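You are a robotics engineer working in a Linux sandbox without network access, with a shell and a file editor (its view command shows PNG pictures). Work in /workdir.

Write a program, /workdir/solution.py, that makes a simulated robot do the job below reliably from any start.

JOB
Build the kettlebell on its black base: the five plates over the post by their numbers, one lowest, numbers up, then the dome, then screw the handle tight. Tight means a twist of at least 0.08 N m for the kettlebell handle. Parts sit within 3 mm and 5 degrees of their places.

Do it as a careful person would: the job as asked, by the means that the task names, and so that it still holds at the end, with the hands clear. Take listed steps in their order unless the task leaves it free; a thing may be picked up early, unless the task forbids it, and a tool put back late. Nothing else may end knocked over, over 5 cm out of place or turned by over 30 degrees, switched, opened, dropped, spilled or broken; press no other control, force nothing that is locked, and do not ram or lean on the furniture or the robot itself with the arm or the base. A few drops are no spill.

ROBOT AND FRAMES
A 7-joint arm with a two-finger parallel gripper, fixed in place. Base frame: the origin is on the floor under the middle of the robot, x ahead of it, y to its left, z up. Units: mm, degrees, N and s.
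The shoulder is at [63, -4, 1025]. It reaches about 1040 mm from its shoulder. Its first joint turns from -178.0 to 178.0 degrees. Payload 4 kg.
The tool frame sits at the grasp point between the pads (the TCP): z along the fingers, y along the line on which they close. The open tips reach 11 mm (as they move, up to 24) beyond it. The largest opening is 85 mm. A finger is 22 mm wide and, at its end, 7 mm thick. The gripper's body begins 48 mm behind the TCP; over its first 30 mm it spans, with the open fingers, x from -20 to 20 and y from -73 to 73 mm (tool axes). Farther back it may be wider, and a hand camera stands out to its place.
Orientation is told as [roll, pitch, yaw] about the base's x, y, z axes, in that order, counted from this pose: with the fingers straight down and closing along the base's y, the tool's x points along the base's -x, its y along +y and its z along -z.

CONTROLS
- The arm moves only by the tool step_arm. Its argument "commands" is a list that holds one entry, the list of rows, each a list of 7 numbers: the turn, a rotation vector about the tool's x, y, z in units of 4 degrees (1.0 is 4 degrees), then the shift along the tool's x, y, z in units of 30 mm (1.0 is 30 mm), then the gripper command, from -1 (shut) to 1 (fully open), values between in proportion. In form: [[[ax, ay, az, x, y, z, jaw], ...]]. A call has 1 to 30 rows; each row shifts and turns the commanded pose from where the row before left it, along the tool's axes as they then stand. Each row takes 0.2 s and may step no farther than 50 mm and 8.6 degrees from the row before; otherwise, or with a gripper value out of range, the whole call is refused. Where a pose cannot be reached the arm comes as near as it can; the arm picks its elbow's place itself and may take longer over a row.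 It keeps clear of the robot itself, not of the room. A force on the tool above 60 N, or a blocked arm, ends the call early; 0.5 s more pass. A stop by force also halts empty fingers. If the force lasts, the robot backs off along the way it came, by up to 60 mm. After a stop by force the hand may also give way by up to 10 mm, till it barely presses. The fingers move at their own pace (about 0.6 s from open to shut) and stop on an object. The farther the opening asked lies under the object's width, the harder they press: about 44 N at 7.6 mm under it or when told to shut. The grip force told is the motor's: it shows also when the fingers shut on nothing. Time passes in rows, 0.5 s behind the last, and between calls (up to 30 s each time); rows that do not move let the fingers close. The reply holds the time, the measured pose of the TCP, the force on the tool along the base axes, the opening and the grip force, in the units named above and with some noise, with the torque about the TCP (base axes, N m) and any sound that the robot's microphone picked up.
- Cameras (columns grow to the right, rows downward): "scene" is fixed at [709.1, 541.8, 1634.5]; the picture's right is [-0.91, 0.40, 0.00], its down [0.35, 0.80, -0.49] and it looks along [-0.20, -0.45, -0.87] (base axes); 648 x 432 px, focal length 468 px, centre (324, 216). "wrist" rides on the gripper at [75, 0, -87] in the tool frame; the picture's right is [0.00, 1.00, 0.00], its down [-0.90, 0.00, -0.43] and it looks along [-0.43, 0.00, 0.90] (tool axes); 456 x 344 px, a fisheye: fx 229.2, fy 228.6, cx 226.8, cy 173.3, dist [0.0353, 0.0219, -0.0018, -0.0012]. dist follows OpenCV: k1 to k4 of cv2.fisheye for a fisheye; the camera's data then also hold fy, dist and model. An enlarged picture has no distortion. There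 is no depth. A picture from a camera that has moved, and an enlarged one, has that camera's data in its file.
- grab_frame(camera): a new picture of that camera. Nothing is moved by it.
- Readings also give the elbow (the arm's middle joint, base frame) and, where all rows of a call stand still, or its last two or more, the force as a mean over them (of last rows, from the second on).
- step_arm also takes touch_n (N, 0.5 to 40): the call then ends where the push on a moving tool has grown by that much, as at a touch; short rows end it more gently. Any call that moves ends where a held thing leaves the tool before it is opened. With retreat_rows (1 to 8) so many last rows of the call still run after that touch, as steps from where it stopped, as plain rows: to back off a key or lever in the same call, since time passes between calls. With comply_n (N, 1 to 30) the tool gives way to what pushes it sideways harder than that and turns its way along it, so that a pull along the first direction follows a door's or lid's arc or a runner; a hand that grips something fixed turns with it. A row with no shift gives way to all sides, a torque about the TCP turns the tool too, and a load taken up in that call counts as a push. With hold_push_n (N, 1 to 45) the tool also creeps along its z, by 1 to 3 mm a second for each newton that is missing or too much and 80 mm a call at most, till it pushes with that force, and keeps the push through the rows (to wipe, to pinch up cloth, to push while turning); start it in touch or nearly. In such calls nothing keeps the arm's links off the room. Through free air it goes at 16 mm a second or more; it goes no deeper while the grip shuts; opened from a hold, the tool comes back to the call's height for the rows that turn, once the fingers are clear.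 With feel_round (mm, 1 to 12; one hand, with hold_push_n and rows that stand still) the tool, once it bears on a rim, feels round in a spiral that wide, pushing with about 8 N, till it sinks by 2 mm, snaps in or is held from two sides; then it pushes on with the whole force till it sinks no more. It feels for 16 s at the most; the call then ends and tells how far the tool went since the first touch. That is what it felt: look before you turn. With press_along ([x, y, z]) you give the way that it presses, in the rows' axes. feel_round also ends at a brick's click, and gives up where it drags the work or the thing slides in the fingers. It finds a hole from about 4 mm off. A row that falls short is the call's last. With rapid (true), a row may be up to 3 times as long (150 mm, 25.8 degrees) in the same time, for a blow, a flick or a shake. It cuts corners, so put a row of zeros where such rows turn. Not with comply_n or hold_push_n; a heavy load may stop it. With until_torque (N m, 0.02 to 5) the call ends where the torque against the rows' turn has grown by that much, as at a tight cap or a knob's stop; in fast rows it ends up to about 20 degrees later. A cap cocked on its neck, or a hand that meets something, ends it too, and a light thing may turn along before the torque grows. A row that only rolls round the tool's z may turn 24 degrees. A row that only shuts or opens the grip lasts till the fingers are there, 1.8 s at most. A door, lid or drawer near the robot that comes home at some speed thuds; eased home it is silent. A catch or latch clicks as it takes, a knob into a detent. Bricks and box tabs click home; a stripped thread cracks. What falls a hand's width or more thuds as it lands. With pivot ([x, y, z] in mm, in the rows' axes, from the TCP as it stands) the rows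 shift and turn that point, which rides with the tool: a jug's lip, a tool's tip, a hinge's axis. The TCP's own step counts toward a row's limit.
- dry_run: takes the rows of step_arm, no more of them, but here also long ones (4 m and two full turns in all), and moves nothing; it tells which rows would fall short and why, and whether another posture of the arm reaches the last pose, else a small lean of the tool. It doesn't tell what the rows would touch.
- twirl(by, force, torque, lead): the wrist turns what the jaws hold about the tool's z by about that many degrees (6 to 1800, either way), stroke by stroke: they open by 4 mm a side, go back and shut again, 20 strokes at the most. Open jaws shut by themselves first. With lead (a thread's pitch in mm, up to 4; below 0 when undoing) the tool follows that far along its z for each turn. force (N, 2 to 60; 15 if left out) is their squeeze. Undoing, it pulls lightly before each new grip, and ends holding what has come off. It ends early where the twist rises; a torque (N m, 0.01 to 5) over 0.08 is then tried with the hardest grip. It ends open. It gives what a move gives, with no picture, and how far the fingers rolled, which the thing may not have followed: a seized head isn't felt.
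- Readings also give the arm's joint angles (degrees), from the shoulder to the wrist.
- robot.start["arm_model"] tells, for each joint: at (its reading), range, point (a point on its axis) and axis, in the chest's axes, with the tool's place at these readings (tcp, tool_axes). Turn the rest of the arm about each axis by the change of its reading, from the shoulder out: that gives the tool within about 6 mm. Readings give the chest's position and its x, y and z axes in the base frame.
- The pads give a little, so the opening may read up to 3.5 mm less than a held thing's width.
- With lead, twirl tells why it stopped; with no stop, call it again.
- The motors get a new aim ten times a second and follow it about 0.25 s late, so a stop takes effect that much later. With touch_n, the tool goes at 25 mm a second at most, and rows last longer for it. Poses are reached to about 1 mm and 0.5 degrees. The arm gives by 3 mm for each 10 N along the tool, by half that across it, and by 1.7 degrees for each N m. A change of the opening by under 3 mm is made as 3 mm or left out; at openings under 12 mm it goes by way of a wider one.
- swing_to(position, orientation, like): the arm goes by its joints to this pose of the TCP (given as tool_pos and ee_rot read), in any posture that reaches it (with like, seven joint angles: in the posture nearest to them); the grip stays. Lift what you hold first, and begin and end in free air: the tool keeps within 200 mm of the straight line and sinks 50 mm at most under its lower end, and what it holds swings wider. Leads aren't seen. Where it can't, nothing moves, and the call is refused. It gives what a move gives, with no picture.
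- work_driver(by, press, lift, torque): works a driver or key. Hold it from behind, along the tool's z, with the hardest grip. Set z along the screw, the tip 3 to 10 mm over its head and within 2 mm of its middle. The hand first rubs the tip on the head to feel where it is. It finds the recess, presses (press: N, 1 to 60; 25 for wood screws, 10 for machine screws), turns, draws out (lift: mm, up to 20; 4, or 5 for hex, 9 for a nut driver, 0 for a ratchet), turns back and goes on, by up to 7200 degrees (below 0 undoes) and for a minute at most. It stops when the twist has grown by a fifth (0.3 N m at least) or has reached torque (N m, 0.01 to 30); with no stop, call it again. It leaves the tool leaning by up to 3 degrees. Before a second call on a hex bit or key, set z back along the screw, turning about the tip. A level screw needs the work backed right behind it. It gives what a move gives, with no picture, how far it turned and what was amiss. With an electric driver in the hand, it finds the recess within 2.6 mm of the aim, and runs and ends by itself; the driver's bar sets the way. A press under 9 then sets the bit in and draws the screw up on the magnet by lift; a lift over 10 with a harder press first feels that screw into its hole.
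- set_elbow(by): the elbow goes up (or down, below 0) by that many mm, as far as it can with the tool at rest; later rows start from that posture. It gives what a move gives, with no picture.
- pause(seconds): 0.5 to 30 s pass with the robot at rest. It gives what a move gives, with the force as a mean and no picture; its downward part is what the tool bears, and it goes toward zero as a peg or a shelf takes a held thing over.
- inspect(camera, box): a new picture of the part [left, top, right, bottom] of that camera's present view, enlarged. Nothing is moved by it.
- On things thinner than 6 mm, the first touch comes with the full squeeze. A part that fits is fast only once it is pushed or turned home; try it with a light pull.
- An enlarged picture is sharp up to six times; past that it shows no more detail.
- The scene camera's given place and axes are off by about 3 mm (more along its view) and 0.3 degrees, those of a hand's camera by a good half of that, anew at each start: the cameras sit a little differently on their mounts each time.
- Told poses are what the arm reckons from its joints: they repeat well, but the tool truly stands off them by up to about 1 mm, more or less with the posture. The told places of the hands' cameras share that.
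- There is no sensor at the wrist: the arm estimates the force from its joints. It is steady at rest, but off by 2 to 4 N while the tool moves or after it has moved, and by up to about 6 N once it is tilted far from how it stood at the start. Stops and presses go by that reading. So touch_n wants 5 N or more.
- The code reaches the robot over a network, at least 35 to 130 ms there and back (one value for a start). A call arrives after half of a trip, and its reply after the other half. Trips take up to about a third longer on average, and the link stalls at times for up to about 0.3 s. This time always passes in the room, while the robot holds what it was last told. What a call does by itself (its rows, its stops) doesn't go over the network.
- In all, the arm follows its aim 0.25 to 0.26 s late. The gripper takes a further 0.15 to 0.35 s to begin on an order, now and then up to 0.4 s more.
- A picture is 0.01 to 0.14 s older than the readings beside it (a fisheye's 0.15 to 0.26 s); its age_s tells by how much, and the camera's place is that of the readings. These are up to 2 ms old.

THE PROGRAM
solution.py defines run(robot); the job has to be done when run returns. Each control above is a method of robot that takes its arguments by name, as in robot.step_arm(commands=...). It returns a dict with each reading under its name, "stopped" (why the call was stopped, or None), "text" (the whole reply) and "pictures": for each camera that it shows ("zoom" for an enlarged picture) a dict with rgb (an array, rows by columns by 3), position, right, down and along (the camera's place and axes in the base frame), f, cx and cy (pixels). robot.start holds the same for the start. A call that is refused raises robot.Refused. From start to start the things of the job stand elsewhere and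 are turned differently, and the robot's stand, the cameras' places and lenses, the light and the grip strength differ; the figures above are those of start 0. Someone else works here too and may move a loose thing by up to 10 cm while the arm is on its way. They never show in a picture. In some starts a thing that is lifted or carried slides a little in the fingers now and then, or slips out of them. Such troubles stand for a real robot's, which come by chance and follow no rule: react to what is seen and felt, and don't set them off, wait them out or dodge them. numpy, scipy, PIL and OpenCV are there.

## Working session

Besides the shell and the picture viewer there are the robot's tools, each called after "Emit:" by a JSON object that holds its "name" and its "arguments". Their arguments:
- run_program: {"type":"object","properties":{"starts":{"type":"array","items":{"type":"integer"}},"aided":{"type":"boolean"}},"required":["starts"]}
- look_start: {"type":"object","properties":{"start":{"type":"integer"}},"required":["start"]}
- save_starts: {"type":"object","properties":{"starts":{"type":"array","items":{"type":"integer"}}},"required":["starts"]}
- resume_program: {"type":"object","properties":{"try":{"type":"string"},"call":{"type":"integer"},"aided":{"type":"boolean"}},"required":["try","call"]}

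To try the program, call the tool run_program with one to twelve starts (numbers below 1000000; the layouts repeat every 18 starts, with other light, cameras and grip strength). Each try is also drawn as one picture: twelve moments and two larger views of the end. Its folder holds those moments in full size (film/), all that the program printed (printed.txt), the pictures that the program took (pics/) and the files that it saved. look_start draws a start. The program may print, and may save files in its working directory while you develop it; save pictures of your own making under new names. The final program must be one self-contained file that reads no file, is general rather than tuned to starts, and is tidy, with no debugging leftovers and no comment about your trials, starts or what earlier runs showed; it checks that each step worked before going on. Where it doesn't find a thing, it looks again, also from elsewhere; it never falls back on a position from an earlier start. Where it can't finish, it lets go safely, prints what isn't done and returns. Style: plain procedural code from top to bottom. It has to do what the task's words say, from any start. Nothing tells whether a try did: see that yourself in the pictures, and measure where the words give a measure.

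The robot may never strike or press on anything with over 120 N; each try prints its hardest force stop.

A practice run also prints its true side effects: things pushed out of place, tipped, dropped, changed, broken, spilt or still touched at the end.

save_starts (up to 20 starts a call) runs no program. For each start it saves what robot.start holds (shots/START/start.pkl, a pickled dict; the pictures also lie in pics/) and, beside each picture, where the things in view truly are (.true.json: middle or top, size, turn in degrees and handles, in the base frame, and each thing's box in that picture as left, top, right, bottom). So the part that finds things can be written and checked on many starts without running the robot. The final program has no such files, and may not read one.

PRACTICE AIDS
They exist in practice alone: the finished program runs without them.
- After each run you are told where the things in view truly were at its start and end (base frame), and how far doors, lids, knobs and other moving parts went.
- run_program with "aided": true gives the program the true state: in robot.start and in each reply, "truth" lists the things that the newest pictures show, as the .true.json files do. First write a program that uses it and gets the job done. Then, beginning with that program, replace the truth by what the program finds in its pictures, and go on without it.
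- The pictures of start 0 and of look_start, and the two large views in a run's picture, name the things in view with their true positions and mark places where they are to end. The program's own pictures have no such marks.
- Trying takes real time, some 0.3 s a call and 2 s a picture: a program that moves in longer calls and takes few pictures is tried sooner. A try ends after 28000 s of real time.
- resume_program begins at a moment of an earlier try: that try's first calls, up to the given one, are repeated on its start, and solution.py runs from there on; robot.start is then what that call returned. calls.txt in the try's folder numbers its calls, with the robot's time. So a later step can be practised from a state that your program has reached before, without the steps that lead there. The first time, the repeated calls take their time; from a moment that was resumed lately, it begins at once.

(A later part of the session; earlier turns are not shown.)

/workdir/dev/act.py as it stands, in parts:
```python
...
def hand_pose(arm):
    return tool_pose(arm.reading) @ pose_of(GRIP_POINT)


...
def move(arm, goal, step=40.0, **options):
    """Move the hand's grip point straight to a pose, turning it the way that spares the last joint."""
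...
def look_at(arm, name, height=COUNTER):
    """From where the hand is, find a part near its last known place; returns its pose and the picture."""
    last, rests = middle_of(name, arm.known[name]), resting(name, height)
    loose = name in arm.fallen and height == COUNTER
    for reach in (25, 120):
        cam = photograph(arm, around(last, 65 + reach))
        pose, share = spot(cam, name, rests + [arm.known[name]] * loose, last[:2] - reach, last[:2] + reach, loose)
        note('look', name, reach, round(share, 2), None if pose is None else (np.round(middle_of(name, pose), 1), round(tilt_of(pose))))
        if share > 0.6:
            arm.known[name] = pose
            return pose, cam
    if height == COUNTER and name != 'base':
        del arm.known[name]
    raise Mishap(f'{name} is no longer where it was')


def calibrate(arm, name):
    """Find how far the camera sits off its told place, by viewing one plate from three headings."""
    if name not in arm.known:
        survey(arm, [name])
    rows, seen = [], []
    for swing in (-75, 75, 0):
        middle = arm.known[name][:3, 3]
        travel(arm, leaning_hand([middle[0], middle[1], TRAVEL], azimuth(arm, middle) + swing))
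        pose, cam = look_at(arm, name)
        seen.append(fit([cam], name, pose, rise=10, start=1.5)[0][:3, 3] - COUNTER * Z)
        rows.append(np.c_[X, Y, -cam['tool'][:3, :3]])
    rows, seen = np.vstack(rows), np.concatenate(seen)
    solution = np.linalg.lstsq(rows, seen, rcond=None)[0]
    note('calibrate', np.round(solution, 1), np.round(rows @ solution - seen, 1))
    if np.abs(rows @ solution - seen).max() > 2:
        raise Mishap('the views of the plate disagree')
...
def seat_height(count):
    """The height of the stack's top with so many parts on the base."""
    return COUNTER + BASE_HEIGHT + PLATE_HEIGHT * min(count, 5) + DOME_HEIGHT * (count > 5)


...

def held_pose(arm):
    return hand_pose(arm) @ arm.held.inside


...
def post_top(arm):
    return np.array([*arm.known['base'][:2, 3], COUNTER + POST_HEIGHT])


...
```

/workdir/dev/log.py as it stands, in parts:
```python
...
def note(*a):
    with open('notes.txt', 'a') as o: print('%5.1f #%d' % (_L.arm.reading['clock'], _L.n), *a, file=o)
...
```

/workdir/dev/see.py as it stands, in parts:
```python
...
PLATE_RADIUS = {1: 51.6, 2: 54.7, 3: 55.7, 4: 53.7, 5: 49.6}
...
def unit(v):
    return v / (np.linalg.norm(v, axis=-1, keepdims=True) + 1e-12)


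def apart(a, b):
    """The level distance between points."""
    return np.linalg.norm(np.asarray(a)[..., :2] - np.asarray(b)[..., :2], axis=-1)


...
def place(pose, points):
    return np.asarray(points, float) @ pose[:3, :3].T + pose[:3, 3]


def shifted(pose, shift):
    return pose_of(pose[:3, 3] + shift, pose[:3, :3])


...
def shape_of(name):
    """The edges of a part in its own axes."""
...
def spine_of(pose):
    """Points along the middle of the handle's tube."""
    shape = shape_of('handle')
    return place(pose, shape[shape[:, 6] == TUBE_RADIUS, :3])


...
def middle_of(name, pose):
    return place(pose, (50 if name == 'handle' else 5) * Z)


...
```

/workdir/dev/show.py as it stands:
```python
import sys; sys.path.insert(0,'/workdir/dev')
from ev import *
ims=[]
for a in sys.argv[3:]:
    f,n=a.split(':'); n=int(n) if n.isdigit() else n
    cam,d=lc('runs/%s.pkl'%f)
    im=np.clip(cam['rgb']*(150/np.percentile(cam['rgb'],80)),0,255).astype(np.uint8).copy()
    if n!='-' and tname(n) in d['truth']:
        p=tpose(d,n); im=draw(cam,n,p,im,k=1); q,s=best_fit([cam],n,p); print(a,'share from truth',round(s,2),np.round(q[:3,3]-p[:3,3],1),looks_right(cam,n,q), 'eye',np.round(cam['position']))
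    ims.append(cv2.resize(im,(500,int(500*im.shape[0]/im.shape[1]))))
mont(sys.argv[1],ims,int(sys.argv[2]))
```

```bash
cd /workdir; ls runs/038_start114 runs/038_start114/pics | head -120; grep -n "" runs/038_start114/moves.txt | sed -n 1,5p; sed -n 1,90p dev/see.py
```

```text
runs/038_start114:
c001.pkl
c002.pkl
c003.pkl
c004.pkl
c005.pkl
c006.pkl
c007.pkl
c008.pkl
c009.pkl
c010.pkl
c011.pkl
c012.pkl
c013.pkl
c014.pkl
c015.pkl
c016.pkl
c017.pkl
c018.pkl
c019.pkl
c020.pkl
c021.pkl
c022.pkl
c023.pkl
c024.pkl
c025.pkl
c026.pkl
c027.pkl
c028.pkl
c029.pkl
c030.pkl
c031.pkl
c032.pkl
c033.pkl
c034.pkl
c035.pkl
c036.pkl
c037.pkl
c038.pkl
c039.pkl
c040.pkl
c041.pkl
c042.pkl
c043.pkl
c044.pkl
c045.pkl
c046.pkl
c047.pkl
c048.pkl
c049.pkl
c050.pkl
c051.pkl
c052.pkl
c053.pkl
c054.pkl
c055.pkl
c056.pkl
c057.pkl
c058.pkl
c059.pkl
c060.pkl
c061.pkl
c062.pkl
c063.pkl
c064.pkl
c065.pkl
c066.pkl
c067.pkl
c068.pkl
c069.pkl
c070.pkl
c071.pkl
c072.pkl
c073.pkl
c074.pkl
c075.pkl
c076.pkl
c077.pkl
c078.pkl
c079.pkl
c080.pkl
c081.pkl
c082.pkl
c083.pkl
c084.pkl
c085.pkl
c086.pkl
c087.pkl
c088.pkl
c089.pkl
calls.txt
film
film.png
moves.txt
notes.txt
pics
printed.txt
solution.py

runs/038_start114/pics:
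000_scene.json
000_scene.png
000_wrist.json
000_wrist.png
005_zoom.json
005_zoom.png
006_zoom.json
006_zoom.png
007_zoom.json
007_zoom.png
010_zoom.json
010_zoom.png
013_zoom.json
013_zoom.png
015_zoom.json
015_zoom.png
018_zoom.json
018_zoom.png
020_zoom.json
020_zoom.png
1:7.2 swing_to 0 {'position': [387.81185692263665, 50.0, 1129.505106211598], 'orientation': [1.2722218725854067e-14, 31.999999999999, 180.0], 'like': [8.6552044462663, 0, 0, 100, 0, 50, 0]} [387.9, 50.1, 1129.2] [0.3, 32.2, -179.8] F [0.0, -1.4, 0.3] T [-0.06, 0.07, -0.01] w 85.2 0.1 [10.5, -19.7, -3.9, 115.0, 8.2, 53.7, -17.5] None  []
2:8.2 step_arm 2 {} [387.9, 50.3, 1129.2] [0.3, 32.2, -179.8] F [0.0, -1.2, 0.4] T [-0.09, 0.08, -0.02] w 85.2 0.1 [10.5, -19.7, -3.9, 115.0, 8.2, 53.7, -17.5] None  []
3:9.2 step_arm 2 {} [387.5, 50.0, 1129.9] [-0.3, 31.8, 179.9] F [-0.1, -1.3, 0.7] T [0.01, 0.15, -0.07] w 85.2 0.1 [10.7, -19.6, -3.2, 114.7, 7.5, 54.1, -16.8] None  []
4:20.2 step_arm 16 {} [466.5, 40.8, 919.3] [0.0, 32.2, 109.3] F [-0.5, -0.8, 0.3] T [-0.02, -0.04, -0.09] w 85.2 0.0 [17.8, 26.7, -15.3, 109.1, 44.4, 61.9, -130.3] None  []
5:27.0 step_arm 29 {} [468.5, 17.6, 919.6] [-0.2, 32.1, -101.2] F [0.4, -0.3, 0.8] T [-0.11, -0.06, -0.07] w 85.2 0.1 [-65.7, 54.1, -79.7, 107.9, 28.1, 51.7, 59.9] None  []
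"""Build the kettlebell: plates 1 to 5 over the post, then the dome, then the handle, screwed tight.

Units are mm, degrees and N. A pose is a 4 x 4 matrix. A part's origin is the middle of its underside
(for the handle: of its hub's face), its z runs along the hole, and its x through the windows or along the bar.
"""
from collections import namedtuple
from functools import lru_cache
from itertools import product
from types import SimpleNamespace

import cv2
import numpy as np
from scipy.ndimage import median_filter
from scipy.spatial.transform import Rotation

X, Y, Z = np.eye(3)

# The parts
PLATE_RADIUS = {1: 51.6, 2: 54.7, 3: 55.7, 4: 53.7, 5: 49.6}
PLATE_HUE = {1: 0, 2: 33, 3: 53, 4: 126, 5: 211}
PLATE_HEIGHT, HUB_WIDTH, WINDOW_WALL = 10.0, 34.0, 37.5
BASE_HEIGHT, POST_HEIGHT, PITCH, THREAD_LEAD_IN = 22.0, 113.0, 2.0, 7.0
DOME_HEIGHT, DOME_SHOULDER, BOSS_WIDTH = 26.0, 12.0, 40.5
BAR_HEIGHT, BAR_WIDTH, TUBE_RADIUS = 92.5, 20.5, 10.6
LYING_TILT, LYING_HUB_HEIGHT, LYING_HEIGHT = 97.8, 23.1, 44.0
HANDLE_LINE = [(22, 26.2), (28, 29), (35.5, 33.8), (41, 41.2), (44.8, 50), (49.2, 71.2), (46.8, 80), (41.5, 87),
               (35, 91), (27, BAR_HEIGHT), (0, BAR_HEIGHT)]
DIGIT_STROKES = {
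    1: [(-7, 24.5), (0.5, 20), (0.5, 42), (-7, 42), (7, 42)],
    2: [(-6.5, 25), (-4, 21), (0, 20), (4, 21.5), (6, 25.5), (4, 30), (-4, 36.5), (-6.5, 42), (7, 42)],
    3: [(-6.5, 24.5), (-4, 21), (0, 20), (4, 21), (5.5, 25), (3.5, 29), (-2, 30.5), (4, 32), (6, 36.5), (4, 40.5),
        (0, 42), (-4.5, 41), (-7, 37)],
    4: [(4, 42.5), (4, 20), (2, 20.5), (-8.5, 37), (8, 37)],
    5: [(6, 20), (-5, 20), (-5.5, 30.5), (0, 28.5), (4.5, 30), (6.5, 35), (4.5, 40), (0, 42), (-4.5, 41), (-7, 37.5)],
}

# The hand, in the tool's axes from the grip point, and the arm's reach from the shoulder to the wrist
GRIP_POINT = np.array([0.0, 0.0, 23.0])
FINGER_WIDTH, FINGER_THICKNESS = 22.0, 7.0
FINGERS_DOWN = np.diag([-1.0, 1.0, -1.0])
WRIST = np.array([0.0, 0.0, -332.5])
BODY_BALLS = np.array([(0, 0, -113, 42), (-45, 0, -125, 22), (80, 0, -124, 28), (0, 0, -180, 46), (0, 0, -255, 46),
                       (*WRIST, 52)])
NEAREST, REACH, FARTHEST_POST = 250.0, 728.0, 682.0

# The counter: the areas that are searched, the places to look from and the heights that clear the work
COUNTER = 760.0
AREAS = [((340, 20), (860, 500)), ((340, -400), (860, 80))]
VIEWPOINTS = [(400, 50, COUNTER + 350), (330, -170, COUNTER + 350), (330, 260, COUNTER + 350)]
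TRAVEL = COUNTER + POST_HEIGHT + 27
ABOVE_HANDLE = COUNTER + POST_HEIGHT + BAR_HEIGHT + 14

# The way of working; at LOOKING_LEAN the camera looks straight down through the hole of a held part
LOOKING_LEAN, TIPPING_LEAN, HANDLE_ROLL, BAR_DEPTH = 32.0, 55.0, 8.0, 21.0
STROKE_END, FIRST_STROKE, TIGHT_TORQUE = -110.0, 265.0, 0.25
UNREACHABLE, TRIES = 5000, 9

Grip = namedtuple('Grip', 'pose width opening use')


class Mishap(Exception):
    """A step did not come out as planned."""


# ---------------------------------------------------------------- geometry

def wrap(angle):
    return (angle + 180) % 360 - 180


def unit(v):
    return v / (np.linalg.norm(v, axis=-1, keepdims=True) + 1e-12)


def apart(a, b):
    """The level distance between points."""
    return np.linalg.norm(np.asarray(a)[..., :2] - np.asarray(b)[..., :2], axis=-1)


def direction(angle):
    return np.array([np.cos(np.radians(angle)), np.sin(np.radians(angle)), 0.0])


def bearing(v):
    return float(np.degrees(np.arctan2(v[1], v[0])))


def turn(axis, angle):
    return Rotation.from_rotvec(np.radians(angle) * np.asarray(axis, float)).as_matrix()
```

```bash
cd /workdir; cut -c1-230 runs/038_start114/moves.txt | awk -F: '$1>=55 && $1<=150' | sed -e 's/step_arm//' | cut -c1-200 | head -120
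```

```text
(no output)
```

```bash
cd /workdir; cat dev/slips.py; cat dev/log.py; tail -12 runs/038_start114/printed.txt; grep -n "left\|slipped" runs/038_start114/calls.txt | head -20
```

```text
import sys,glob,re
for pat in sys.argv[1:]:
  for r in sorted(glob.glob('/workdir/runs/'+pat)):
    try: N=open(r+'/notes.txt').read().split('\n'); M=open(r+'/moves.txt').read().split('\n')
    except: continue
    built=any('is built' in l for l in N)
    g=None
    for l in N:
        if re.search(r'#\d+ grip ',l): g=l
        if 'slipped out' in l:
            t=float(l.split()[0]); i=[k for k,m in enumerate(M) if m and abs(float(m.split()[0])-t)<0.06][0]; m=M[i]
            pos=re.search(r'\} (\[[^\]]*\])',m).group(1); w=re.search(r' w ([\d.]+ [\d.]+)',m).group(1)
            sl=re.search(r"\('SLID'.*",m); pv=re.search(r"\('SLID', (\[[^\]]*\])",M[i-1]); row=re.search(r'stopped in row (\d+)',m)
            print(r.split('/')[-1],'B' if built else '-',g.split()[3],'dt %.1f'%(t-float(g.split()[0])),pos,'w',w,'row',row and row.group(1),'/',m.split()[2],sl and sl.group(0)[8:],'prev',pv and pv.group(1))


import pickle as _pk
_L = SimpleNamespace(n=0, arm=None, T={})
def note(*a):
    with open('notes.txt', 'a') as o: print('%5.1f #%d' % (_L.arm.reading['clock'], _L.n), *a, file=o)
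_print = print
def print(*a, **k):
    if 'file' not in k: note('PRINT', *a)
    _print(*a, **k)
_set_up, _photo, _send = set_up, photograph, send
class _Spy:
    def __init__(s, r): s.r = r; s.start = r.start; s.Refused = r.Refused
    def __getattr__(s, k):
        def f(**kw):
            r = getattr(s.r, k)(**kw)
            if r.get('truth'): _L.T = {t['name']: t for t in r['truth']}
            if 'tool_pos' in r:
                h = _L.arm and _L.arm.held
                tn = h and ({1: 'red', 2: 'orange', 3: 'yellow', 4: 'green', 5: 'blue'}[h.name] + ' weight plate' if h.name in PLATE_RADIUS else 'kettlebell ' + h.name)
                tt = h and {t['name']: t for t in r.get('truth') or []}.get(tn)
                slid = tt and ('SLID', np.round(np.array(tt['centre']) - place(tool_pose(r) @ pose_of(GRIP_POINT) @ h.inside, Z * {'dome': 13, 'handle': 53}.get(h.name, 5)), 1).tolist(), tt['tilt'])
                with open('moves.txt', 'a') as o:
                    print(r['clock'], k, len(kw.get('commands', [[]])[0]), {a: b for a, b in kw.items() if a != 'commands'}, r['tool_pos'], r['ee_rot'], 'F', r['force'], 'T', r['torque'], 'w', r['width'], r['finger_force'], r['joint angles'], r['stopped'], slid or '',
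                          [l for l in r['text'].split('\n') if l.split(':')[0] not in ('clock', 'tool_pos', 'ee_rot', 'force', 'torque', 'width', 'finger_force', 'joint angles', 'elbow', 'chest position', 'chest axes', 'mean force', "joints allow a turn about the tool's z of") and not l.startswith('stopped')], file=o)
            return r
        return f
def set_up(robot):
    _L.arm = _set_up(_Spy(robot)); return _L.arm
def photograph(arm, points):
    import sys
    cam = _photo(arm, points); _L.n += 1
    _pk.dump(dict(cam={k: v for k, v in cam.items() if k != 'log'}, truth=_L.T, known={k: v.copy() for k, v in arm.known.items()}, held=arm.held and dict(vars(arm.held)), grip=GRIP_POINT, stacked=list(arm.stacked), who=sys._getframe(1).f_code.co_name, clock=arm.reading['clock']), open('c%03d.pkl' % _L.n, 'wb'))
    return cam
stack plate 3: the part slipped out of the fingers
stack plate 4: the part slipped out of the fingers
stack plate 4: the part slipped out of the fingers
stack plate 4: the part slipped out of the fingers
stack plate 4: the part slipped out of the fingers
stack plate 4: the part slipped out of the fingers
stack plate 4: the part slipped out of the fingers
stack plate 4: the part slipped out of the fingers
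stack plate 4: the part slipped out of the fingers
stack plate 4: the part slipped out of the fingers
Not done: stack plate 4, stack plate 5, put on the dome, start the handle on its thread, screw the handle tight, move the hand clear
```

```bash
cd /workdir; awk '$1>=195 && $1<=405' runs/038_start114/moves.txt | sed -e 's/step_arm//' -e 's/T \[[^]]*\]//' | cut -c1-330
```

```text
195.1  17 {} [616.1, 323.4, 918.8] [-0.2, 32.0, -105.3] F [0.3, -1.8, -0.5]  w 43.5 0.0 [7.7, 41.8, -17.6, 80.8, -21.8, 42.2, 69.8] None  []
197.0  5 {} [618.3, 331.2, 818.1] [-0.2, 32.0, -105.3] F [0.2, -0.8, 0.6]  w 43.5 0.1 [7.0, 51.4, -20.2, 84.4, -22.3, 29.9, 75.1] None  []
198.3  2 {} [618.1, 331.5, 803.8] [0.4, 32.2, -105.0] F [-0.6, -0.6, 0.4]  w 43.5 0.0 [6.6, 52.8, -21.0, 85.3, -22.3, 27.3, 76.3] None  []
201.3  12 {'touch_n': 6} [618.8, 331.0, 784.6] [0.3, 32.1, -105.0] F [-0.1, -0.8, 0.4]  w 43.5 0.7 [6.2, 55.0, -21.7, 85.3, -22.0, 25.5, 77.2] stopped in row 12: the force on the tool changed by as much as was asked; the commanded pose now lies on the row's line, as far along as the tool got  []
202.3  2 {} [617.4, 332.2, 784.5] [-0.2, 32.0, -105.3] F [0.4, -0.5, -0.4]  w 43.5 0.0 [6.5, 55.0, -21.4, 85.1, -22.0, 26.1, 76.8] None  []
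204.1  2 {} [618.3, 331.8, 785.4] [0.1, 32.1, -105.2] F [1.4, -0.3, 1.7]  w 34.0 26.5 [6.3, 54.9, -21.5, 85.2, -22.0, 25.8, 76.9] None  []
205.7  5 {} [617.1, 331.3, 844.6] [0.0, 31.9, -105.2] F [0.7, -0.7, -4.4]  w 34.0 26.8 [7.1, 48.7, -20.2, 84.0, -21.2, 32.4, 72.8] None ('SLID', [0.7, 1.4, -0.3], 0) []
211.3  25 {} [616.8, 341.3, 845.3] [0.0, 32.0, 129.2] F [-1.3, -0.2, -5.0]  w 34.0 26.5 [65.2, 67.3, 54.4, 55.5, -17.7, 69.8, -82.1] None ('SLID', [0.4, -0.8, -0.0], 0) []
214.5  16 {} [601.7, 286.6, 896.0] [-1.3, 28.8, 179.3] F [-0.4, -1.5, -0.3]  w 0.0 21.3 [57.0, 38.1, 34.0, 95.8, -12.6, 26.3, -23.9] stopped in row 11: the held thing left the tool; the commanded pose is now the measured one ('SLID', [5.5, 4.4, -110.0], 0) []
216.1  2 {} [601.8, 286.3, 896.0] [-1.3, 28.7, 179.3] F [-0.1, -1.2, -0.4]  w 12.0 0.0 [56.9, 38.0, 33.9, 95.7, -12.6, 26.3, -23.8] None  []
217.5  4 {} [601.6, 286.1, 920.0] [-1.3, 28.7, 179.3] F [-0.4, -0.9, 0.4]  w 12.0 0.0 [57.7, 36.0, 35.2, 94.2, -11.4, 29.8, -24.2] None  []
218.6  2 {} [601.8, 286.5, 950.1] [-1.3, 28.7, 179.3] F [-0.3, -1.1, 0.6]  w 12.0 0.1 [58.5, 33.8, 36.5, 91.8, -10.1, 34.3, -24.7] None  []
221.6  12 {} [387.3, 50.0, 1128.9] [-0.2, 32.0, 179.9] F [-0.3, -0.9, 0.5]  w 12.0 0.1 [74.6, -27.5, 30.6, 116.0, 38.5, 67.3, -52.9] None  []
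243.5  12 {} [597.1, 288.1, 919.4] [0.2, 31.9, 178.7] F [-0.9, -1.2, 0.0]  w 28.0 0.0 [60.4, 35.9, 35.0, 96.5, -2.5, 26.3, -34.9] None  []
245.4  5 {} [605.4, 335.4, 817.9] [-1.0, 32.5, 178.6] F [0.1, -1.0, -0.1]  w 28.0 0.0 [60.5, 48.9, 31.7, 94.7, -6.3, 16.1, -39.1] None  []
246.7  2 {} [606.3, 335.0, 803.0] [-0.4, 32.0, 179.7] F [-0.7, -1.2, 0.8]  w 28.0 0.1 [59.5, 50.3, 30.6, 94.5, -6.3, 15.1, -38.4] None  []
247.7  2 {} [604.9, 335.2, 803.4] [0.2, 32.1, -180.0] F [-0.3, -1.2, 0.0]  w 28.0 0.0 [60.2, 50.4, 31.2, 94.3, -6.1, 15.6, -38.7] None  []
250.5  12 {'touch_n': 6} [604.9, 335.3, 786.0] [0.2, 32.0, -180.0] F [-0.9, -1.0, 0.2]  w 28.0 0.0 [59.8, 52.3, 30.6, 94.5, -6.6, 13.7, -39.0] stopped in row 11: the force on the tool changed by as much as was asked; the commanded pose now lies on the row's line, as far along as the tool got  []
251.5  2 {} [605.0, 335.4, 786.0] [0.2, 32.1, -180.0] F [-1.0, -1.0, 0.2]  w 28.0 0.0 [59.8, 52.3, 30.6, 94.5, -6.6, 13.6, -39.0] None  []
252.9  2 {} [605.7, 335.5, 786.6] [0.1, 32.1, 179.9] F [-1.8, -1.6, 1.5]  w 16.0 27.1 [59.7, 52.3, 30.6, 94.4, -6.6, 13.7, -39.0] None  []
254.3  8 {} [605.8, 335.6, 867.5] [-0.2, 32.0, 180.0] F [-1.1, -0.6, 0.6]  w 0.0 21.6 [60.8, 43.9, 32.7, 92.4, -4.6, 23.1, -37.2] stopped in row 5: the held thing left the tool; the commanded pose is now the measured one ('SLID', [-4.5, -0.1, -80.6], 0) []
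255.8  2 {} [605.8, 335.5, 867.6] [-0.1, 32.0, 180.0] F [-0.2, -0.7, 0.3]  w 12.0 0.0 [60.8, 43.9, 32.7, 92.3, -4.5, 23.3, -37.2] None  []
257.4  5 {} [605.6, 335.2, 919.8] [-0.1, 32.0, 180.0] F [0.0, -0.9, -0.4]  w 12.0 0.1 [61.7, 39.4, 34.1, 89.5, -3.1, 30.2, -36.6] None  []
258.4  2 {} [606.2, 335.3, 949.4] [-0.2, 32.0, 180.0] F [-1.6, -2.0, -0.7]  w 12.0 0.0 [61.9, 37.2, 34.7, 87.2, -2.3, 34.5, -36.2] None  []
261.6  13 {} [386.9, 50.0, 1129.2] [-0.2, 32.0, 180.0] F [-0.7, -1.4, 0.4]  w 12.0 0.0 [75.8, -27.9, 30.9, 115.9, 39.0, 67.9, -53.4] None  []
290.5  12 {} [593.3, 291.7, 918.5] [0.1, 32.0, 167.8] F [-0.3, 0.5, 0.6]  w 42.8 0.0 [64.3, 39.1, 38.0, 92.2, 2.1, 33.4, -51.3] None  []
292.5  5 {} [610.5, 331.9, 818.5] [-2.1, 29.2, 167.8] F [0.0, -1.2, 1.1]  w 28.0 0.1 [59.0, 50.3, 30.9, 88.0, -2.9, 26.3, -51.4] None  []
293.8  2 {} [607.8, 335.8, 804.4] [0.1, 31.8, 170.3] F [-1.1, -1.4, -0.8]  w 28.0 0.1 [62.5, 52.9, 33.7, 89.2, -1.7, 23.5, -53.4] None  []
294.8  2 {} [607.3, 335.4, 802.7] [-0.1, 32.3, 170.2] F [-0.8, -1.2, 0.0]  w 28.0 0.1 [63.0, 53.1, 34.1, 89.7, -1.7, 22.6, -53.9] None  []
297.5  12 {'touch_n': 6} [607.3, 335.9, 785.7] [0.0, 32.2, 170.2] F [-1.2, -1.1, 0.7]  w 28.0 0.1 [62.8, 54.9, 33.8, 89.8, -2.2, 21.0, -54.3] stopped in row 10: the force on the tool changed by as much as was asked; the commanded pose now lies on the row's line, as far along as the tool got  []
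298.6  2 {} [607.5, 335.2, 785.9] [0.1, 31.8, 169.8] F [-0.9, -1.1, -0.7]  w 28.0 0.0 [62.4, 54.9, 33.6, 89.3, -2.3, 22.0, -54.3] None  []
300.2  2 {} [607.6, 335.8, 786.4] [-0.1, 31.8, 169.6] F [-1.1, 1.3, 0.3]  w 16.0 27.3 [62.5, 54.8, 33.6, 89.3, -2.4, 21.9, -54.4] None  []
301.7  8 {} [607.1, 334.5, 866.7] [-0.2, 31.8, 169.7] F [-1.5, -1.7, -0.7]  w 0.0 21.2 [63.2, 46.8, 35.1, 87.5, -0.5, 30.6, -52.0] stopped in row 5: the held thing left the tool; the commanded pose is now the measured one ('SLID', [-2.2, 0.2, -80.1], 0) []
303.1  2 {} [607.1, 334.7, 866.9] [-0.2, 31.8, 169.7] F [-1.6, -1.3, -0.9]  w 12.0 0.1 [63.3, 46.8, 35.2, 87.5, -0.5, 30.6, -52.0] None  []
304.7  5 {} [606.7, 334.0, 919.5] [-0.2, 31.8, 169.7] F [-1.7, -0.6, -0.2]  w 12.0 0.1 [63.6, 42.3, 36.0, 84.7, 0.8, 37.2, -50.7] None  []
305.8  2 {} [606.6, 334.1, 949.5] [-0.2, 31.8, 169.7] F [-1.1, -0.9, -1.1]  w 12.0 0.1 [63.8, 40.0, 36.4, 82.4, 1.4, 41.3, -49.9] None  []
308.8  12 {} [388.3, 49.8, 1129.2] [-0.1, 32.0, 179.9] F [-0.7, -1.2, 0.8]  w 12.0 0.1 [75.9, -27.8, 31.2, 115.8, 39.2, 67.8, -53.5] None  []
338.1  12 {} [588.9, 295.5, 919.0] [0.3, 32.1, 156.8] F [-0.9, -1.0, 0.8]  w 42.8 0.1 [65.9, 42.4, 38.7, 86.1, 4.8, 42.6, -65.2] None  []
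340.1  5 {} [597.0, 289.2, 816.8] [-1.0, 30.4, 156.3] F [-1.4, -0.8, 1.3]  w 42.8 0.1 [61.8, 50.7, 34.8, 90.6, 1.5, 29.5, -66.0] None  []
341.4  2 {} [595.7, 290.8, 803.9] [0.4, 31.8, 157.9] F [-2.1, -0.5, 0.2]  w 42.8 0.1 [63.3, 52.8, 35.9, 90.9, 2.0, 28.2, -67.1] None  []
342.4  2 {} [595.5, 291.8, 803.1] [-0.4, 32.0, 157.5] F [-2.2, -0.9, -0.6]  w 42.8 0.1 [63.5, 52.8, 36.0, 91.5, 1.9, 27.1, -67.4] None  []
343.5  2 {} [595.5, 290.7, 803.1] [0.2, 32.2, 157.7] F [-2.1, -0.7, -0.6]  w 42.8 0.1 [63.8, 53.0, 36.3, 91.4, 2.1, 27.5, -67.5] None  []
346.2  12 {'touch_n': 6} [595.8, 290.5, 784.5] [0.2, 32.2, 157.7] F [-1.7, -0.3, 0.1]  w 42.8 0.0 [63.5, 55.0, 35.9, 91.6, 1.5, 25.5, -68.1] stopped in row 11: the force on the tool changed by as much as was asked; the commanded pose now lies on the row's line, as far along as the tool got  []
347.2  2 {} [596.0, 291.4, 784.8] [0.2, 32.2, 157.7] F [-1.0, -0.5, -0.1]  w 42.8 0.0 [63.6, 55.1, 35.9, 91.5, 1.5, 25.6, -68.1] None  []
348.9  2 {} [595.8, 292.2, 785.5] [0.1, 31.8, 157.7] F [-0.3, 2.5, 0.0]  w 34.0 26.7 [63.1, 54.7, 35.5, 91.3, 1.4, 25.9, -67.7] None  []
350.2  8 {} [596.1, 290.7, 861.0] [-0.1, 31.7, 157.7] F [-0.8, -1.2, -0.2]  w 0.0 21.4 [63.8, 47.0, 36.9, 89.5, 3.1, 34.1, -65.0] stopped in row 5: the held thing left the tool; the commanded pose is now the measured one ('SLID', [7.1, -2.8, -75.3], 0) []
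351.8  2 {} [596.0, 290.8, 860.9] [0.0, 31.7, 157.6] F [-1.1, -0.8, -0.1]  w 12.0 0.1 [63.8, 47.0, 37.0, 89.5, 3.1, 34.2, -65.0] None  []
353.4  5 {} [595.9, 290.3, 919.3] [-0.1, 31.7, 157.6] F [0.5, -0.6, -0.7]  w 12.0 0.0 [64.3, 41.8, 37.9, 86.3, 4.4, 41.6, -63.1] None  []
354.5  2 {} [595.8, 290.9, 950.3] [-0.1, 31.7, 157.6] F [-1.7, -0.7, -0.1]  w 12.0 0.1 [64.4, 39.5, 38.2, 84.0, 5.0, 45.8, -62.0] None  []
357.5  12 {} [388.2, 49.6, 1128.9] [-0.1, 32.0, -179.9] F [-0.8, -1.6, 0.7]  w 12.0 0.1 [75.5, -27.7, 31.1, 115.9, 38.9, 67.6, -53.0] None  []
387.3  12 {} [595.4, 290.0, 918.7] [0.3, 31.9, 158.1] F [-1.3, -0.4, 0.1]  w 42.8 0.1 [64.7, 42.1, 38.6, 86.5, 4.0, 41.4, -62.5] None  []
389.2  5 {} [603.3, 284.9, 817.5] [-1.4, 30.2, 157.4] F [-1.1, 0.1, 0.4]  w 42.8 0.1 [60.4, 50.2, 34.3, 91.1, 0.6, 28.0, -63.3] None  []
390.5  2 {} [601.4, 287.8, 803.3] [-0.2, 32.0, 158.5] F [-1.3, -0.2, 1.0]  w 42.8 0.0 [62.7, 52.8, 36.0, 91.6, 1.1, 26.3, -65.1] None  []
391.6  2 {} [601.7, 286.3, 803.2] [-0.2, 32.0, 158.5] F [-1.2, 0.2, 0.9]  w 42.8 0.0 [62.6, 52.7, 36.0, 91.7, 1.1, 26.2, -65.0] None  []
392.6  2 {} [601.7, 287.8, 802.3] [0.3, 32.2, 158.7] F [-0.2, 0.3, 1.5]  w 42.8 0.1 [63.0, 53.1, 36.3, 91.2, 1.2, 26.7, -65.3] None  []
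393.6  2 {} [602.2, 286.6, 802.9] [0.1, 31.6, 159.0] F [-1.2, -0.1, 1.5]  w 42.8 0.1 [62.1, 52.6, 35.5, 91.4, 1.2, 26.5, -64.4] None  []
396.5  12 {'touch_n': 6} [602.7, 287.3, 784.4] [0.1, 31.6, 159.0] F [-1.4, -0.4, 1.6]  w 42.8 0.0 [61.9, 54.6, 35.1, 91.5, 0.6, 24.7, -64.9] stopped in row 11: the force on the tool changed by as much as was asked; the commanded pose now lies on the row's line, as far along as the tool got  []
397.5  2 {} [601.7, 286.2, 784.5] [-0.2, 32.1, 158.9] F [-1.1, -0.6, 0.6]  w 42.8 0.1 [62.4, 54.6, 35.6, 92.3, 0.7, 23.7, -65.4] None  []
398.9  2 {} [601.5, 286.7, 785.6] [-0.2, 32.1, 158.8] F [-0.1, -0.4, 2.2]  w 34.0 27.2 [62.5, 54.6, 35.7, 92.2, 0.7, 23.9, -65.4] None  []
400.4  8 {} [601.5, 286.8, 855.1] [-0.1, 32.1, 158.9] F [-1.1, -1.2, 0.1]  w 0.0 21.7 [63.3, 47.5, 37.2, 90.4, 2.3, 31.8, -63.0] stopped in row 4: the held thing left the tool; the commanded pose is now the measured one ('SLID', [5.8, -3.1, -69.1], 0) []
401.8  2 {} [601.6, 286.8, 855.1] [-0.1, 32.1, 158.9] F [-0.8, -1.3, 0.1]  w 12.0 0.0 [63.4, 47.5, 37.3, 90.4, 2.3, 31.8, -63.1] None  []
403.7  6 {} [601.2, 286.7, 919.6] [-0.1, 32.1, 158.9] F [-2.3, -0.9, -0.3]  w 12.0 0.1 [64.0, 41.7, 38.4, 87.1, 3.8, 39.9, -61.0] None  []
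404.7  2 {} [602.0, 286.4, 949.3] [-0.1, 32.1, 158.8] F [-0.8, -1.1, 0.4]  w 12.0 0.1 [64.0, 39.4, 38.7, 84.8, 4.4, 43.9, -60.0] None  []
```

```bash
cd /workdir; sed -n 90,260p dev/see.py
```

```text
def pose_of(position, axes=np.eye(3)):
    pose = np.eye(4)
    pose[:3, :3], pose[:3, 3] = axes, position
    return pose


def place(pose, points):
    return np.asarray(points, float) @ pose[:3, :3].T + pose[:3, 3]


def shifted(pose, shift):
    return pose_of(pose[:3, 3] + shift, pose[:3, :3])


def at_height(pose, height):
    return pose_of([pose[0, 3], pose[1, 3], height], pose[:3, :3])


def tilt_of(pose):
    return float(np.degrees(np.arccos(np.clip(pose[2, 2], -1, 1))))


# ---------------------------------------------------------------- outlines of the parts

def arc(radius, height, first=0, last=360):
    return [radius * direction(a) + height * Z for a in np.linspace(first, last, 61)]


def edge(line, tube=0.0, wall=0.0, gap=4.0):
    """Rows of point, tangent, tube radius and wall height along a line that has the material on its left."""
    line = np.asarray(line, float)
    run = np.r_[0, np.cumsum(np.linalg.norm(np.diff(line, axis=0), axis=1))]
    marks = np.linspace(0, run[-1], max(2, round(run[-1] / gap)) + 1)
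    ends = np.stack([np.interp(marks, run, line[:, k]) for k in range(3)], 1)
    rows = np.c_[(ends[1:] + ends[:-1]) / 2, unit(np.diff(ends, axis=0)), np.tile([tube, wall], (len(marks) - 1, 1))]
    return np.r_[rows, rows * [1, 1, 1, 1, 1, 1, -1, 1]] if tube else rows


@lru_cache
def shape_of(name):
    """The edges of a part in its own axes."""
    if name in PLATE_RADIUS:
        parts = [edge(arc(PLATE_RADIUS[name], 9.3), wall=8.6), edge(arc(6.6, 8.5, 360, 0), wall=7)]
        for a in (0, 180):
            parts += [edge(arc(39, 10, a + 36, a - 36), wall=10), edge(arc(17, 10, a - 34, a + 34), wall=10),
                      edge([r * direction(a - 41) + 10 * Z for r in (36, 20)], wall=10),
                      edge([r * direction(a + 41) + 10 * Z for r in (20, 36)], wall=10)]
    elif name == 'dome':
        parts = [edge(arc(46, 1)), edge(arc(6.7, DOME_HEIGHT, 360, 0), wall=DOME_HEIGHT, gap=2)]
    elif name == 'base':
        parts = [edge(arc(48, BASE_HEIGHT))]
    else:
        ring = [(x, 0, z) for x, z in HANDLE_LINE] + [(-x, 0, z) for x, z in HANDLE_LINE[-2::-1]]
        parts = [edge(ring, tube=TUBE_RADIUS), edge([(0, 0, 1), (0, 0, 16)], tube=21, gap=2),
                 edge(arc(21, 0), gap=3), edge(arc(21, 17), gap=3)]
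    return np.vstack(parts)


def spine_of(pose):
    """Points along the middle of the handle's tube."""
    shape = shape_of('handle')
    return place(pose, shape[shape[:, 6] == TUBE_RADIUS, :3])


def behind_tube(spine, eye, points, radius):
    """Which points are seen in line with the handle's tube."""
    reach = spine - eye
    return np.max((unit(points - eye) @ reach.T) ** 2 - np.sum(reach ** 2, 1), axis=-1) > -radius ** 2


def outline(name, pose, eye, girth=1.0):
    """The points of a part's outline as seen from the eye, their tangents and their normals across the view."""
    shape = shape_of(name)
    points, along, up = place(pose, shape[:, :3]), shape[:, 3:6] @ pose[:3, :3].T, pose[:3, 2]
    view = unit(points - eye)
    facing = np.sum(np.cross(along, up) * view, 1)
    across = np.cross(along, view)
    seen = np.linalg.norm(across, axis=1) > 0.5
    across = unit(across)
    lower_edge = (facing < 0) & ((name != 'dome') | (view @ up < -0.88))
    rim = points + girth * shape[:, 6:7] * across - np.outer(shape[:, 7] * lower_edge, up)
    if name != 'handle':
        return rim[seen], along[seen], across[seen]
    ends = ~seen & (shape[:, 6] == TUBE_RADIUS)
    seen &= (shape[:, 6] != 0) | (facing < 0) | ((shape[:, 2] == 0) & (view @ up > 0))
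    rim, along, across = [rim[seen]], [along[seen]], [across[seen]]
    for point, sight in zip(points[ends][::2], view[ends][::2]):
        first = unit(np.cross(sight, pose[:3, 1]))
        spokes = np.array(arc(1, 0))[::3, :2] @ [first, np.cross(sight, first)]
        rim.append(point + girth * TUBE_RADIUS * spokes)
        along.append(np.cross(sight, spokes))
        across.append(spokes)
    rim, along, across = np.vstack(rim), np.vstack(along), np.vstack(across)
    seen = ~behind_tube(spine_of(pose), eye, rim, girth * TUBE_RADIUS - 0.4)
    return rim[seen], along[seen], across[seen]


# ---------------------------------------------------------------- pictures

def project(cam, points):
    """The pixels at which points appear in a picture."""
    d = np.asarray(points, float) - cam['position']
    x, y, z = d @ cam['right'], d @ cam['down'], d @ cam['along']
    if cam.get('model') == 'fisheye':
        r = np.hypot(x, y) + 1e-9
        angle = np.arctan2(r, z)
        scale = angle * np.polyval([*cam['dist'][::-1], 1], angle ** 2) / r
    else:
        scale = 1 / np.maximum(z, 1e-3)
    return np.stack([cam['f'] * x * scale + cam['cx'], cam.get('fy', cam['f']) * y * scale + cam['cy']], -1)


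def in_view(cam, points):
    """Which points lie inside the picture and are not behind the gripper."""
    uv = project(cam, points)
    inside = np.all((uv > 2) & (uv < np.array(cam['rgb'].shape[1::-1]) - 3), axis=-1)
    to_tool = np.linalg.inv(cam['tool'])
    eye, local = place(to_tool, cam['position']), place(to_tool, points)
    for x in (13, -13):
        share = (eye[0] - x) / np.maximum(eye[0] - local[..., 0], 1e-3)
        y, z = (eye[k] + share * (local[..., k] - eye[k]) for k in (1, 2))
        finger = (np.abs(y) > cam['width'] / 2 - 2) & (np.abs(y) < cam['width'] / 2 + 16 + np.maximum(0, 10 - z))
        inside &= ~((share < 1.1) & ((finger & (z < 27)) | (z < -52)))
    if 'tube' in cam:
        inside &= ~behind_tube(cam['tube'], cam['position'], points, TUBE_RADIUS + 3)
    return inside


def colours(cam, points):
    """The logarithm of the picture's colours at a grid of points in space."""
    uv = project(cam, points).astype(np.float32)
    return cv2.remap(cam['log'], uv[..., 0], uv[..., 1], cv2.INTER_LINEAR, borderMode=cv2.BORDER_REPLICATE)


def edge_field(cam, name, corner, far_corner):
    """The directions of edges on a level plane in 1 mm cells, as complex numbers of twice their angle."""
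    gx, gy = np.meshgrid(np.arange(corner[0], far_corner[0]), np.arange(corner[1], far_corner[1]))
    plane = np.dstack([gx, gy, np.full(gx.shape, corner[2])])
    flat, valid = cv2.GaussianBlur(colours(cam, plane), (0, 0), 0.8), in_view(cam, plane)
    if not valid.any():
        return np.zeros(gx.shape, np.complex64)
    field = np.sum((np.gradient(flat, axis=1) + 1j * np.gradient(flat, axis=0)) ** 2, 2)
    field = field / (np.abs(field) + 12 * np.median(np.abs(field[valid])) + 1e-9)
    if name == 'handle':
        contrast = flat - np.median(flat[valid], axis=0)
        other = (np.ptp(contrast, axis=2) > 0.65) | (contrast.mean(2) < -1.0)
        valid &= cv2.dilate(other.astype(np.uint8), np.ones((9, 9))) == 0
    elif name == 'dome':
        contrast = flat - np.percentile(flat[valid], 70, axis=0)
        black = (np.ptp(contrast, axis=2) < 0.45) & (contrast.mean(2) < -0.7)
        valid &= cv2.dilate(cv2.erode(black.astype(np.uint8), np.ones((5, 5))), np.ones((13, 13))) > 0
    field = cv2.GaussianBlur(np.dstack([field.real, field.imag]) * valid[..., None], (0, 0), 2.2)
    return field @ np.array([1, -1j], np.complex64)


def rough_poses(cam, name, rests, low, high):
    """Scores and poses, best first, of a part with its middle between two corners, judged by the run of edges."""
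    eye, corner = cam['position'], np.array([low[0] - 100, low[1] - 100, middle_of(name, rests[0])[2]])
    field = edge_field(cam, name, corner, np.add(high, 100))
    xs, ys = np.arange(low[0], high[0], 4.0), np.arange(low[1], high[1], 4.0)
    centre, found = np.array([xs.mean(), ys.mean(), 0]), []
    for rest in rests:
        span = 360 if tilt_of(rest) > 1 else 1 if name in ('base', 'dome') else 180
        rest = shifted(rest, -middle_of(name, rest) * [1, 1, 0])
        poses = [pose_of(centre, turn(Z, yaw)) @ rest for yaw in range(0, span, 10)]
        poses = [pose for pose in poses if name != 'dome' or unit(eye - pose[:3, 3]) @ pose[:3, 2] > 0.4]
        scores = np.zeros((len(poses), len(ys), len(xs)), np.float32)
        for score, pose in zip(scores, poses):
            lines = [outline(name, pose, eye, girth) for girth in ((1, 0.3) if name == 'handle' else (1,))]
```

```bash
cd /workdir; cat /tmp/mkres.py; cat dev/build.sh dev/hb.sh; grep -n "" runs/038_start114/calls.txt | awk 'NR>=195 && NR<=215'; python dev/show.py /tmp/s114.png 2 038_start114/c061:4 038_start114/c068:4 
```

```text
import sys,pickle,re,numpy as np
run,pk,stop=sys.argv[1:4]
d=pickle.load(open('/workdir/runs/%s/%s.pkl'%(run,pk),'rb'))
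cal=[l for l in open('/workdir/runs/%s/notes.txt'%run) if ' calibrate ' in l][0]
off=[float(v) for v in re.search(r'\[([^\]]*)\]',cal).group(1).split()][2:]
import glob
first=[pickle.load(open(f,'rb')) for f in sorted(glob.glob('/workdir/runs/%s/c0*.pkl'%run))[:12]]
k0=[x for x in first if x['who']=='look_at'][0]['known']
print('''

def run(robot):
    r = robot.grab_frame(camera='wrist'); s = robot.pause(seconds=0.5)
    robot.start = dict(s, pictures=r['pictures'], arm_model={'point': [[60, 0, 0]]})
    arm = set_up(robot)
    arm.known = {k: np.array(v) for k, v in %r.items()}
    arm.stacked = %r; arm.offset = np.array(%r); arm.stack_seen = True
    arm.places = [np.array(p) for p in %r]; arm.far_side = post_top(arm)[0] + 112
    arm.opening = s['width']; arm.fallen[%s] = hand_pose(arm)[:3, 3]; arm.known.pop(%s, None)
    draw_back(arm)
    attempt(arm, 'dome', stack_part, 'dome')
'''%({k:np.round(v,4).tolist() for k,v in d['known'].items()},d['stacked'],off,[k0[n][:3,3].round(1).tolist() for n in range(1,6) if n in k0],stop,stop))
cd /workdir && cat dev/see.py dev/act.py dev/log.py $1 > solution.py && python -c "import solution"
cd /workdir && printf "\n%s\n" "$1" > /tmp/hcfg.py && cat dev/see.py dev/act.py dev/log.py /tmp/hcfg.py dev/harness.py > solution.py && python -c "import solution"
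195:195 389.2 s step_arm
196:196 389.4 s inspect
197:197 390.5 s step_arm
198:198 391.6 s step_arm
199:199 392.6 s step_arm
200:200 393.6 s step_arm
201:201 396.5 s step_arm
202:202 397.5 s step_arm
203:203 398.9 s step_arm
204:204 400.4 s step_arm
205:205 401.8 s step_arm
206:206 403.7 s step_arm
207:207 404.7 s step_arm
208:208 407.7 s step_arm
209:209 407.9 s inspect
210:210 408.0 s inspect
211:211 409.0 s inspect
212:212 419.8 s inspect
213:213 426.6 s inspect
214:214 436.4 s step_arm
215:215 436.5 s inspect
038_start114/c061:4 share from truth 0.96 [-1.7 -0.8 -0. ] True eye [620. 275. 932.]
038_start114/c068:4 share from truth 0.96 [-1.6  0.1 -0. ] True eye [619. 276. 933.]
```

View /tmp/s114.png

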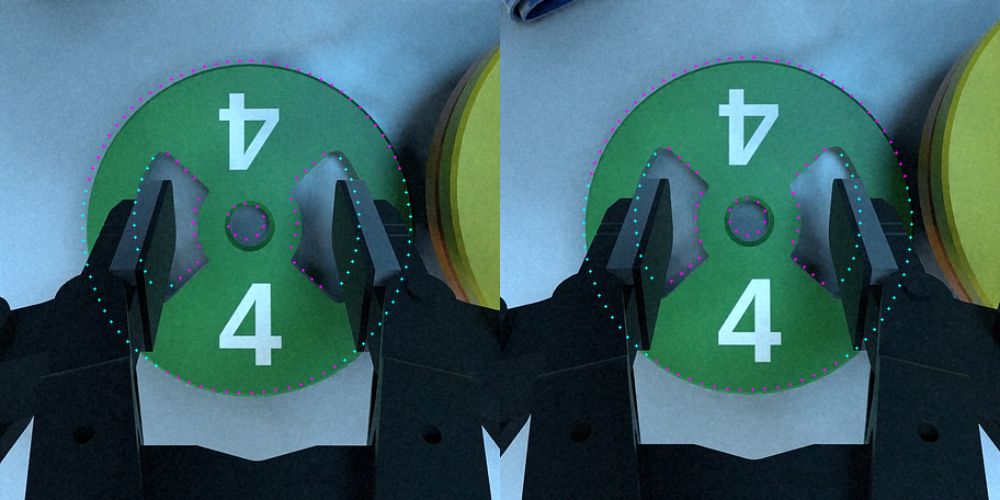

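```bash
cd /workdir; cp dev/act.py dev/act_v6.py; python - <<'E'
s=open('dev/act.py').read()
old=s[s.index("    del arm.known[name]\n    if name == 'dome' and 'handle' in arm.known:"):s.index("def held_pose(arm):")]
new='''    del arm.known[name]
    draw_clear(arm)


def draw_clear(arm):
    """Slide the held part out from under the rim of the stack, and the dome from under the handle."""
    name, pose, post = arm.held.name, held_pose(arm), post_top(arm)
    points = place(pose, shape_of(name)[:, :3])
    room = (apart(points, post) - np.abs(shape_of(name)[:, 6]))[points[:, 2] < seat_height(len(arm.stacked)) - 6]
    away, lack = middle_of(name, pose) - post, PLATE_RADIUS[3] + 14 - room.min(initial=np.inf)
    if lack < 0 and name == 'dome' and 'handle' in arm.known:
        away = min((pose[:3, 3] - spine_of(arm.known['handle'])) * [1, 1, 0], key=np.linalg.norm)
        lack = 62 - np.linalg.norm(away)
    if lack > 2:
        note('draw clear', round(lack, 1))
        move(arm, shifted(hand_pose(arm), lack * unit(away * [1, 1, 0]) + 2 * Z), 4)


'''
s=s.replace(old,new)
open('dev/act.py','w').write(s)
E
grep -n "^20[0-9]\|^1[0-9][0-9] " runs/038_start114/calls.txt | awk '$2>=205 && $2<=225'
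python /tmp/mkres.py 038_start114 c034 4 | sed -e "s/attempt(arm, 'dome', stack_part, 'dome')/attempt(arm, 'four', stack_part, 4)/" > /tmp/res.py; tail -4 /tmp/res.py | cut -c1-200; sh dev/build.sh /tmp/res.py
```

```text
122:122 205.7 s step_arm
123:123 211.3 s step_arm
124:124 211.5 s inspect
125:125 211.8 s inspect
126:126 214.5 s step_arm
127:127 216.1 s step_arm
128:128 217.5 s step_arm
129:129 218.6 s step_arm
130:130 221.6 s step_arm
131:131 221.7 s inspect
132:132 221.8 s inspect
133:133 222.9 s inspect
    arm.opening = s['width']; arm.fallen[4] = hand_pose(arm)[:3, 3]; arm.known.pop(4, None)
    draw_back(arm)
    attempt(arm, 'four', stack_part, 4)
```

Emit:
{"name": "resume_program", "arguments": {"try": "038_start114", "call": 205, "aided": true}}

```text
start 114: the program ran to its end; ended at 480 s after 40 calls; force stops 0; side effects: none; picture: runs/039_start114/film.png
truly, at the start (base frame, mm): kettlebell base middle [579.0, 184.0, 816.0], turned 77.0 degrees; red weight plate middle [472.0, 31.0, 765.0], turned -68.0 degrees; orange weight plate middle [459.0, 367.0, 765.0], turned -115.0 degrees; yellow weight plate middle [446.0, -188.0, 765.0], turned -97.0 degrees; green weight plate middle [620.0, 337.0, 765.0], turned 165.0 degrees; blue weight plate middle [434.0, 215.0, 765.0], turned 163.0 degrees; kettlebell dome middle [641.0, 0.0, 773.0], turned -95.0 degrees; kettlebell handle middle [600.0, -177.0, 776.0], turned -171.0 degrees
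truly, at the end (base frame, mm): kettlebell base middle [579.0, 184.0, 816.0], turned 77.0 degrees; red weight plate middle [579.0, 184.0, 787.0], turned -71.0 degrees; orange weight plate middle [578.0, 185.0, 797.0], turned -70.0 degrees; yellow weight plate middle [579.0, 183.0, 807.0], turned -71.0 degrees; green weight plate middle [578.0, 184.0, 817.0], turned 109.0 degrees; blue weight plate middle [434.0, 215.0, 765.0], turned 163.0 degrees; kettlebell dome middle [641.0, 0.0, 773.0], turned -95.0 degrees; kettlebell handle middle [600.0, -177.0, 776.0], turned -171.0 degrees; tea towel middle [821.0, 163.0, 763.0], its own corners [[707.0, -4.0, 761.0], [711.0, -3.0, 763.0], [710.0, 4.0, 764.0], [710.0, 9.0, 766.0]], 26% lying open; kitchen timer middle [842.0, 182.0, 1177.0], turned -90.0 degrees; dial middle [842.0, 182.0, 1208.0], turned to 0.0 degrees (shut 0.0, open 355.0); tea tin middle [852.0, 22.0, 1216.0], turned -80.0 degrees
truly, parts that move: top left drawer unit drawer slides from 0 (shut) to 455 (open) mm: 0 at the start, 0 to 0 on the way, 0 at the end; second left drawer unit drawer slides from 0 (shut) to 455 (open) mm: 0 at the start, 0 to 0 on the way, 0 at the end; dial turns from 0 (shut) to 355 (open) degrees: 0 at the start, 0 to 0 on the way, 0 at the end; third left drawer unit drawer slides from 0 (shut) to 455 (open) mm: 0 at the start, 0 to 0 on the way, 0 at the end; left counter cupboard door turns from 0 (shut) to 108 (open) degrees: 0 at the start, 0 to 0 on the way, 0 at the end
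```

```bash
cd /workdir; cat runs/039_start114/notes.txt
```

```text
410.4 #2 search 4 0.65 [610. 281. 765.]
410.4 #4 lead 4 [609. 283. 765.] True 0.75 (array([609.1, 279.9, 767. ]), 1)
410.4 #5 lead 4 [589. 251. 817.] True 0.72 (array([609.7, 280.8, 766.1]), 1)
441.3 #6 look 4 25 0.93 (array([610.6, 282.3, 764.9]), 1)
441.3 #6 choice 4 10 stack 192 1.0
443.3 #7 free 4 0.95 [610.7 281.9 764.5] 1.1
443.3 #7 close 4 0.95 [610.6 282.  764.7]
448.4 #7 touch 4 -0.8
450.2 #7 grip 4 34.0 34.0 [0.1 0.8 0.5]
450.2 #7 draw clear 18.7
456.1 #8 held 4 0.97 [0.9 1.2 0.2] [-0.1 -1.  -0.1]
456.1 #8 slide -0.3 1.1
456.1 #9 look 3 25 0.84 (array([577.7, 182.8, 806.8]), 0)
466.4 #10 held 4 0.98 [-0.8 -1.4 -0. ] [0.1 0.  1. ]
466.4 #10 tip 0.74
466.4 #10 aim [576.7 184.5 873. ] [-0.9  0.1 13.4] 0.6
475.8 #10 down -0.6 [2.6, -1.0, -2.5]
479.9 #11 look 4 25 0.94 (array([576.9, 183.2, 817. ]), 0)
479.9 #11 tip 0.96
479.9 #11 stack 4 [576.9 183.2 811.5] 812.0 [577.6 183.5 873. ]
```

```bash
cd /workdir; sh dev/build.sh; cat dev/stats.py
```

```text
import sys,glob,re,numpy as np,collections
S=collections.defaultdict(list)
for pat in sys.argv[1:]:
  for r in sorted(glob.glob('/workdir/runs/'+pat)):
    prev=''
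    for l in open(r+'/notes.txt'):
        w=l.split(); k=w[2]; tag=r.split('/')[-1][:3]+'/'+r.split('start')[-1]+w[1]
        kind=lambda n:'plate' if n.isdigit() else n
        if k=='look': S['look %s %s'%(kind(w[3]),'beside' if prev=='held' else w[4])].append((float(w[5]),tag))
        elif k in('search','held','free','close'): S[k+' '+kind(w[3])].append((float(w[4]),tag))
        elif k=='tip': S['tip '+('held' if prev=='held' else 'free')].append((float(w[3]),tag))
        elif k=='touch': S['touch '+kind(w[3])].append((-abs(float(w[4])),tag))
        elif k=='down': S['down'].append((-abs(float(w[3])),tag))
        elif k=='set': S['set down'].append((-abs(float(w[5])),tag))
        elif k=='over': S['over handle'].append((float(w[4]),tag)); S['over dome'].append((float(re.search(r'\] ([\d.]+) \[',l).group(1)),tag))
        elif k=='on' and w[3]=='the': S['on the post'].append((float(w[5]),tag))
        elif k=='felt': S['felt'].append((0,tag))
        prev=k
for k,v in sorted(S.items()):
    v.sort(); print('%-22s n=%3d med %.2f  low:'%(k,len(v),np.median([a for a,_ in v])),' '.join('%.2f(%s)'%a for a in v[:3]))
```

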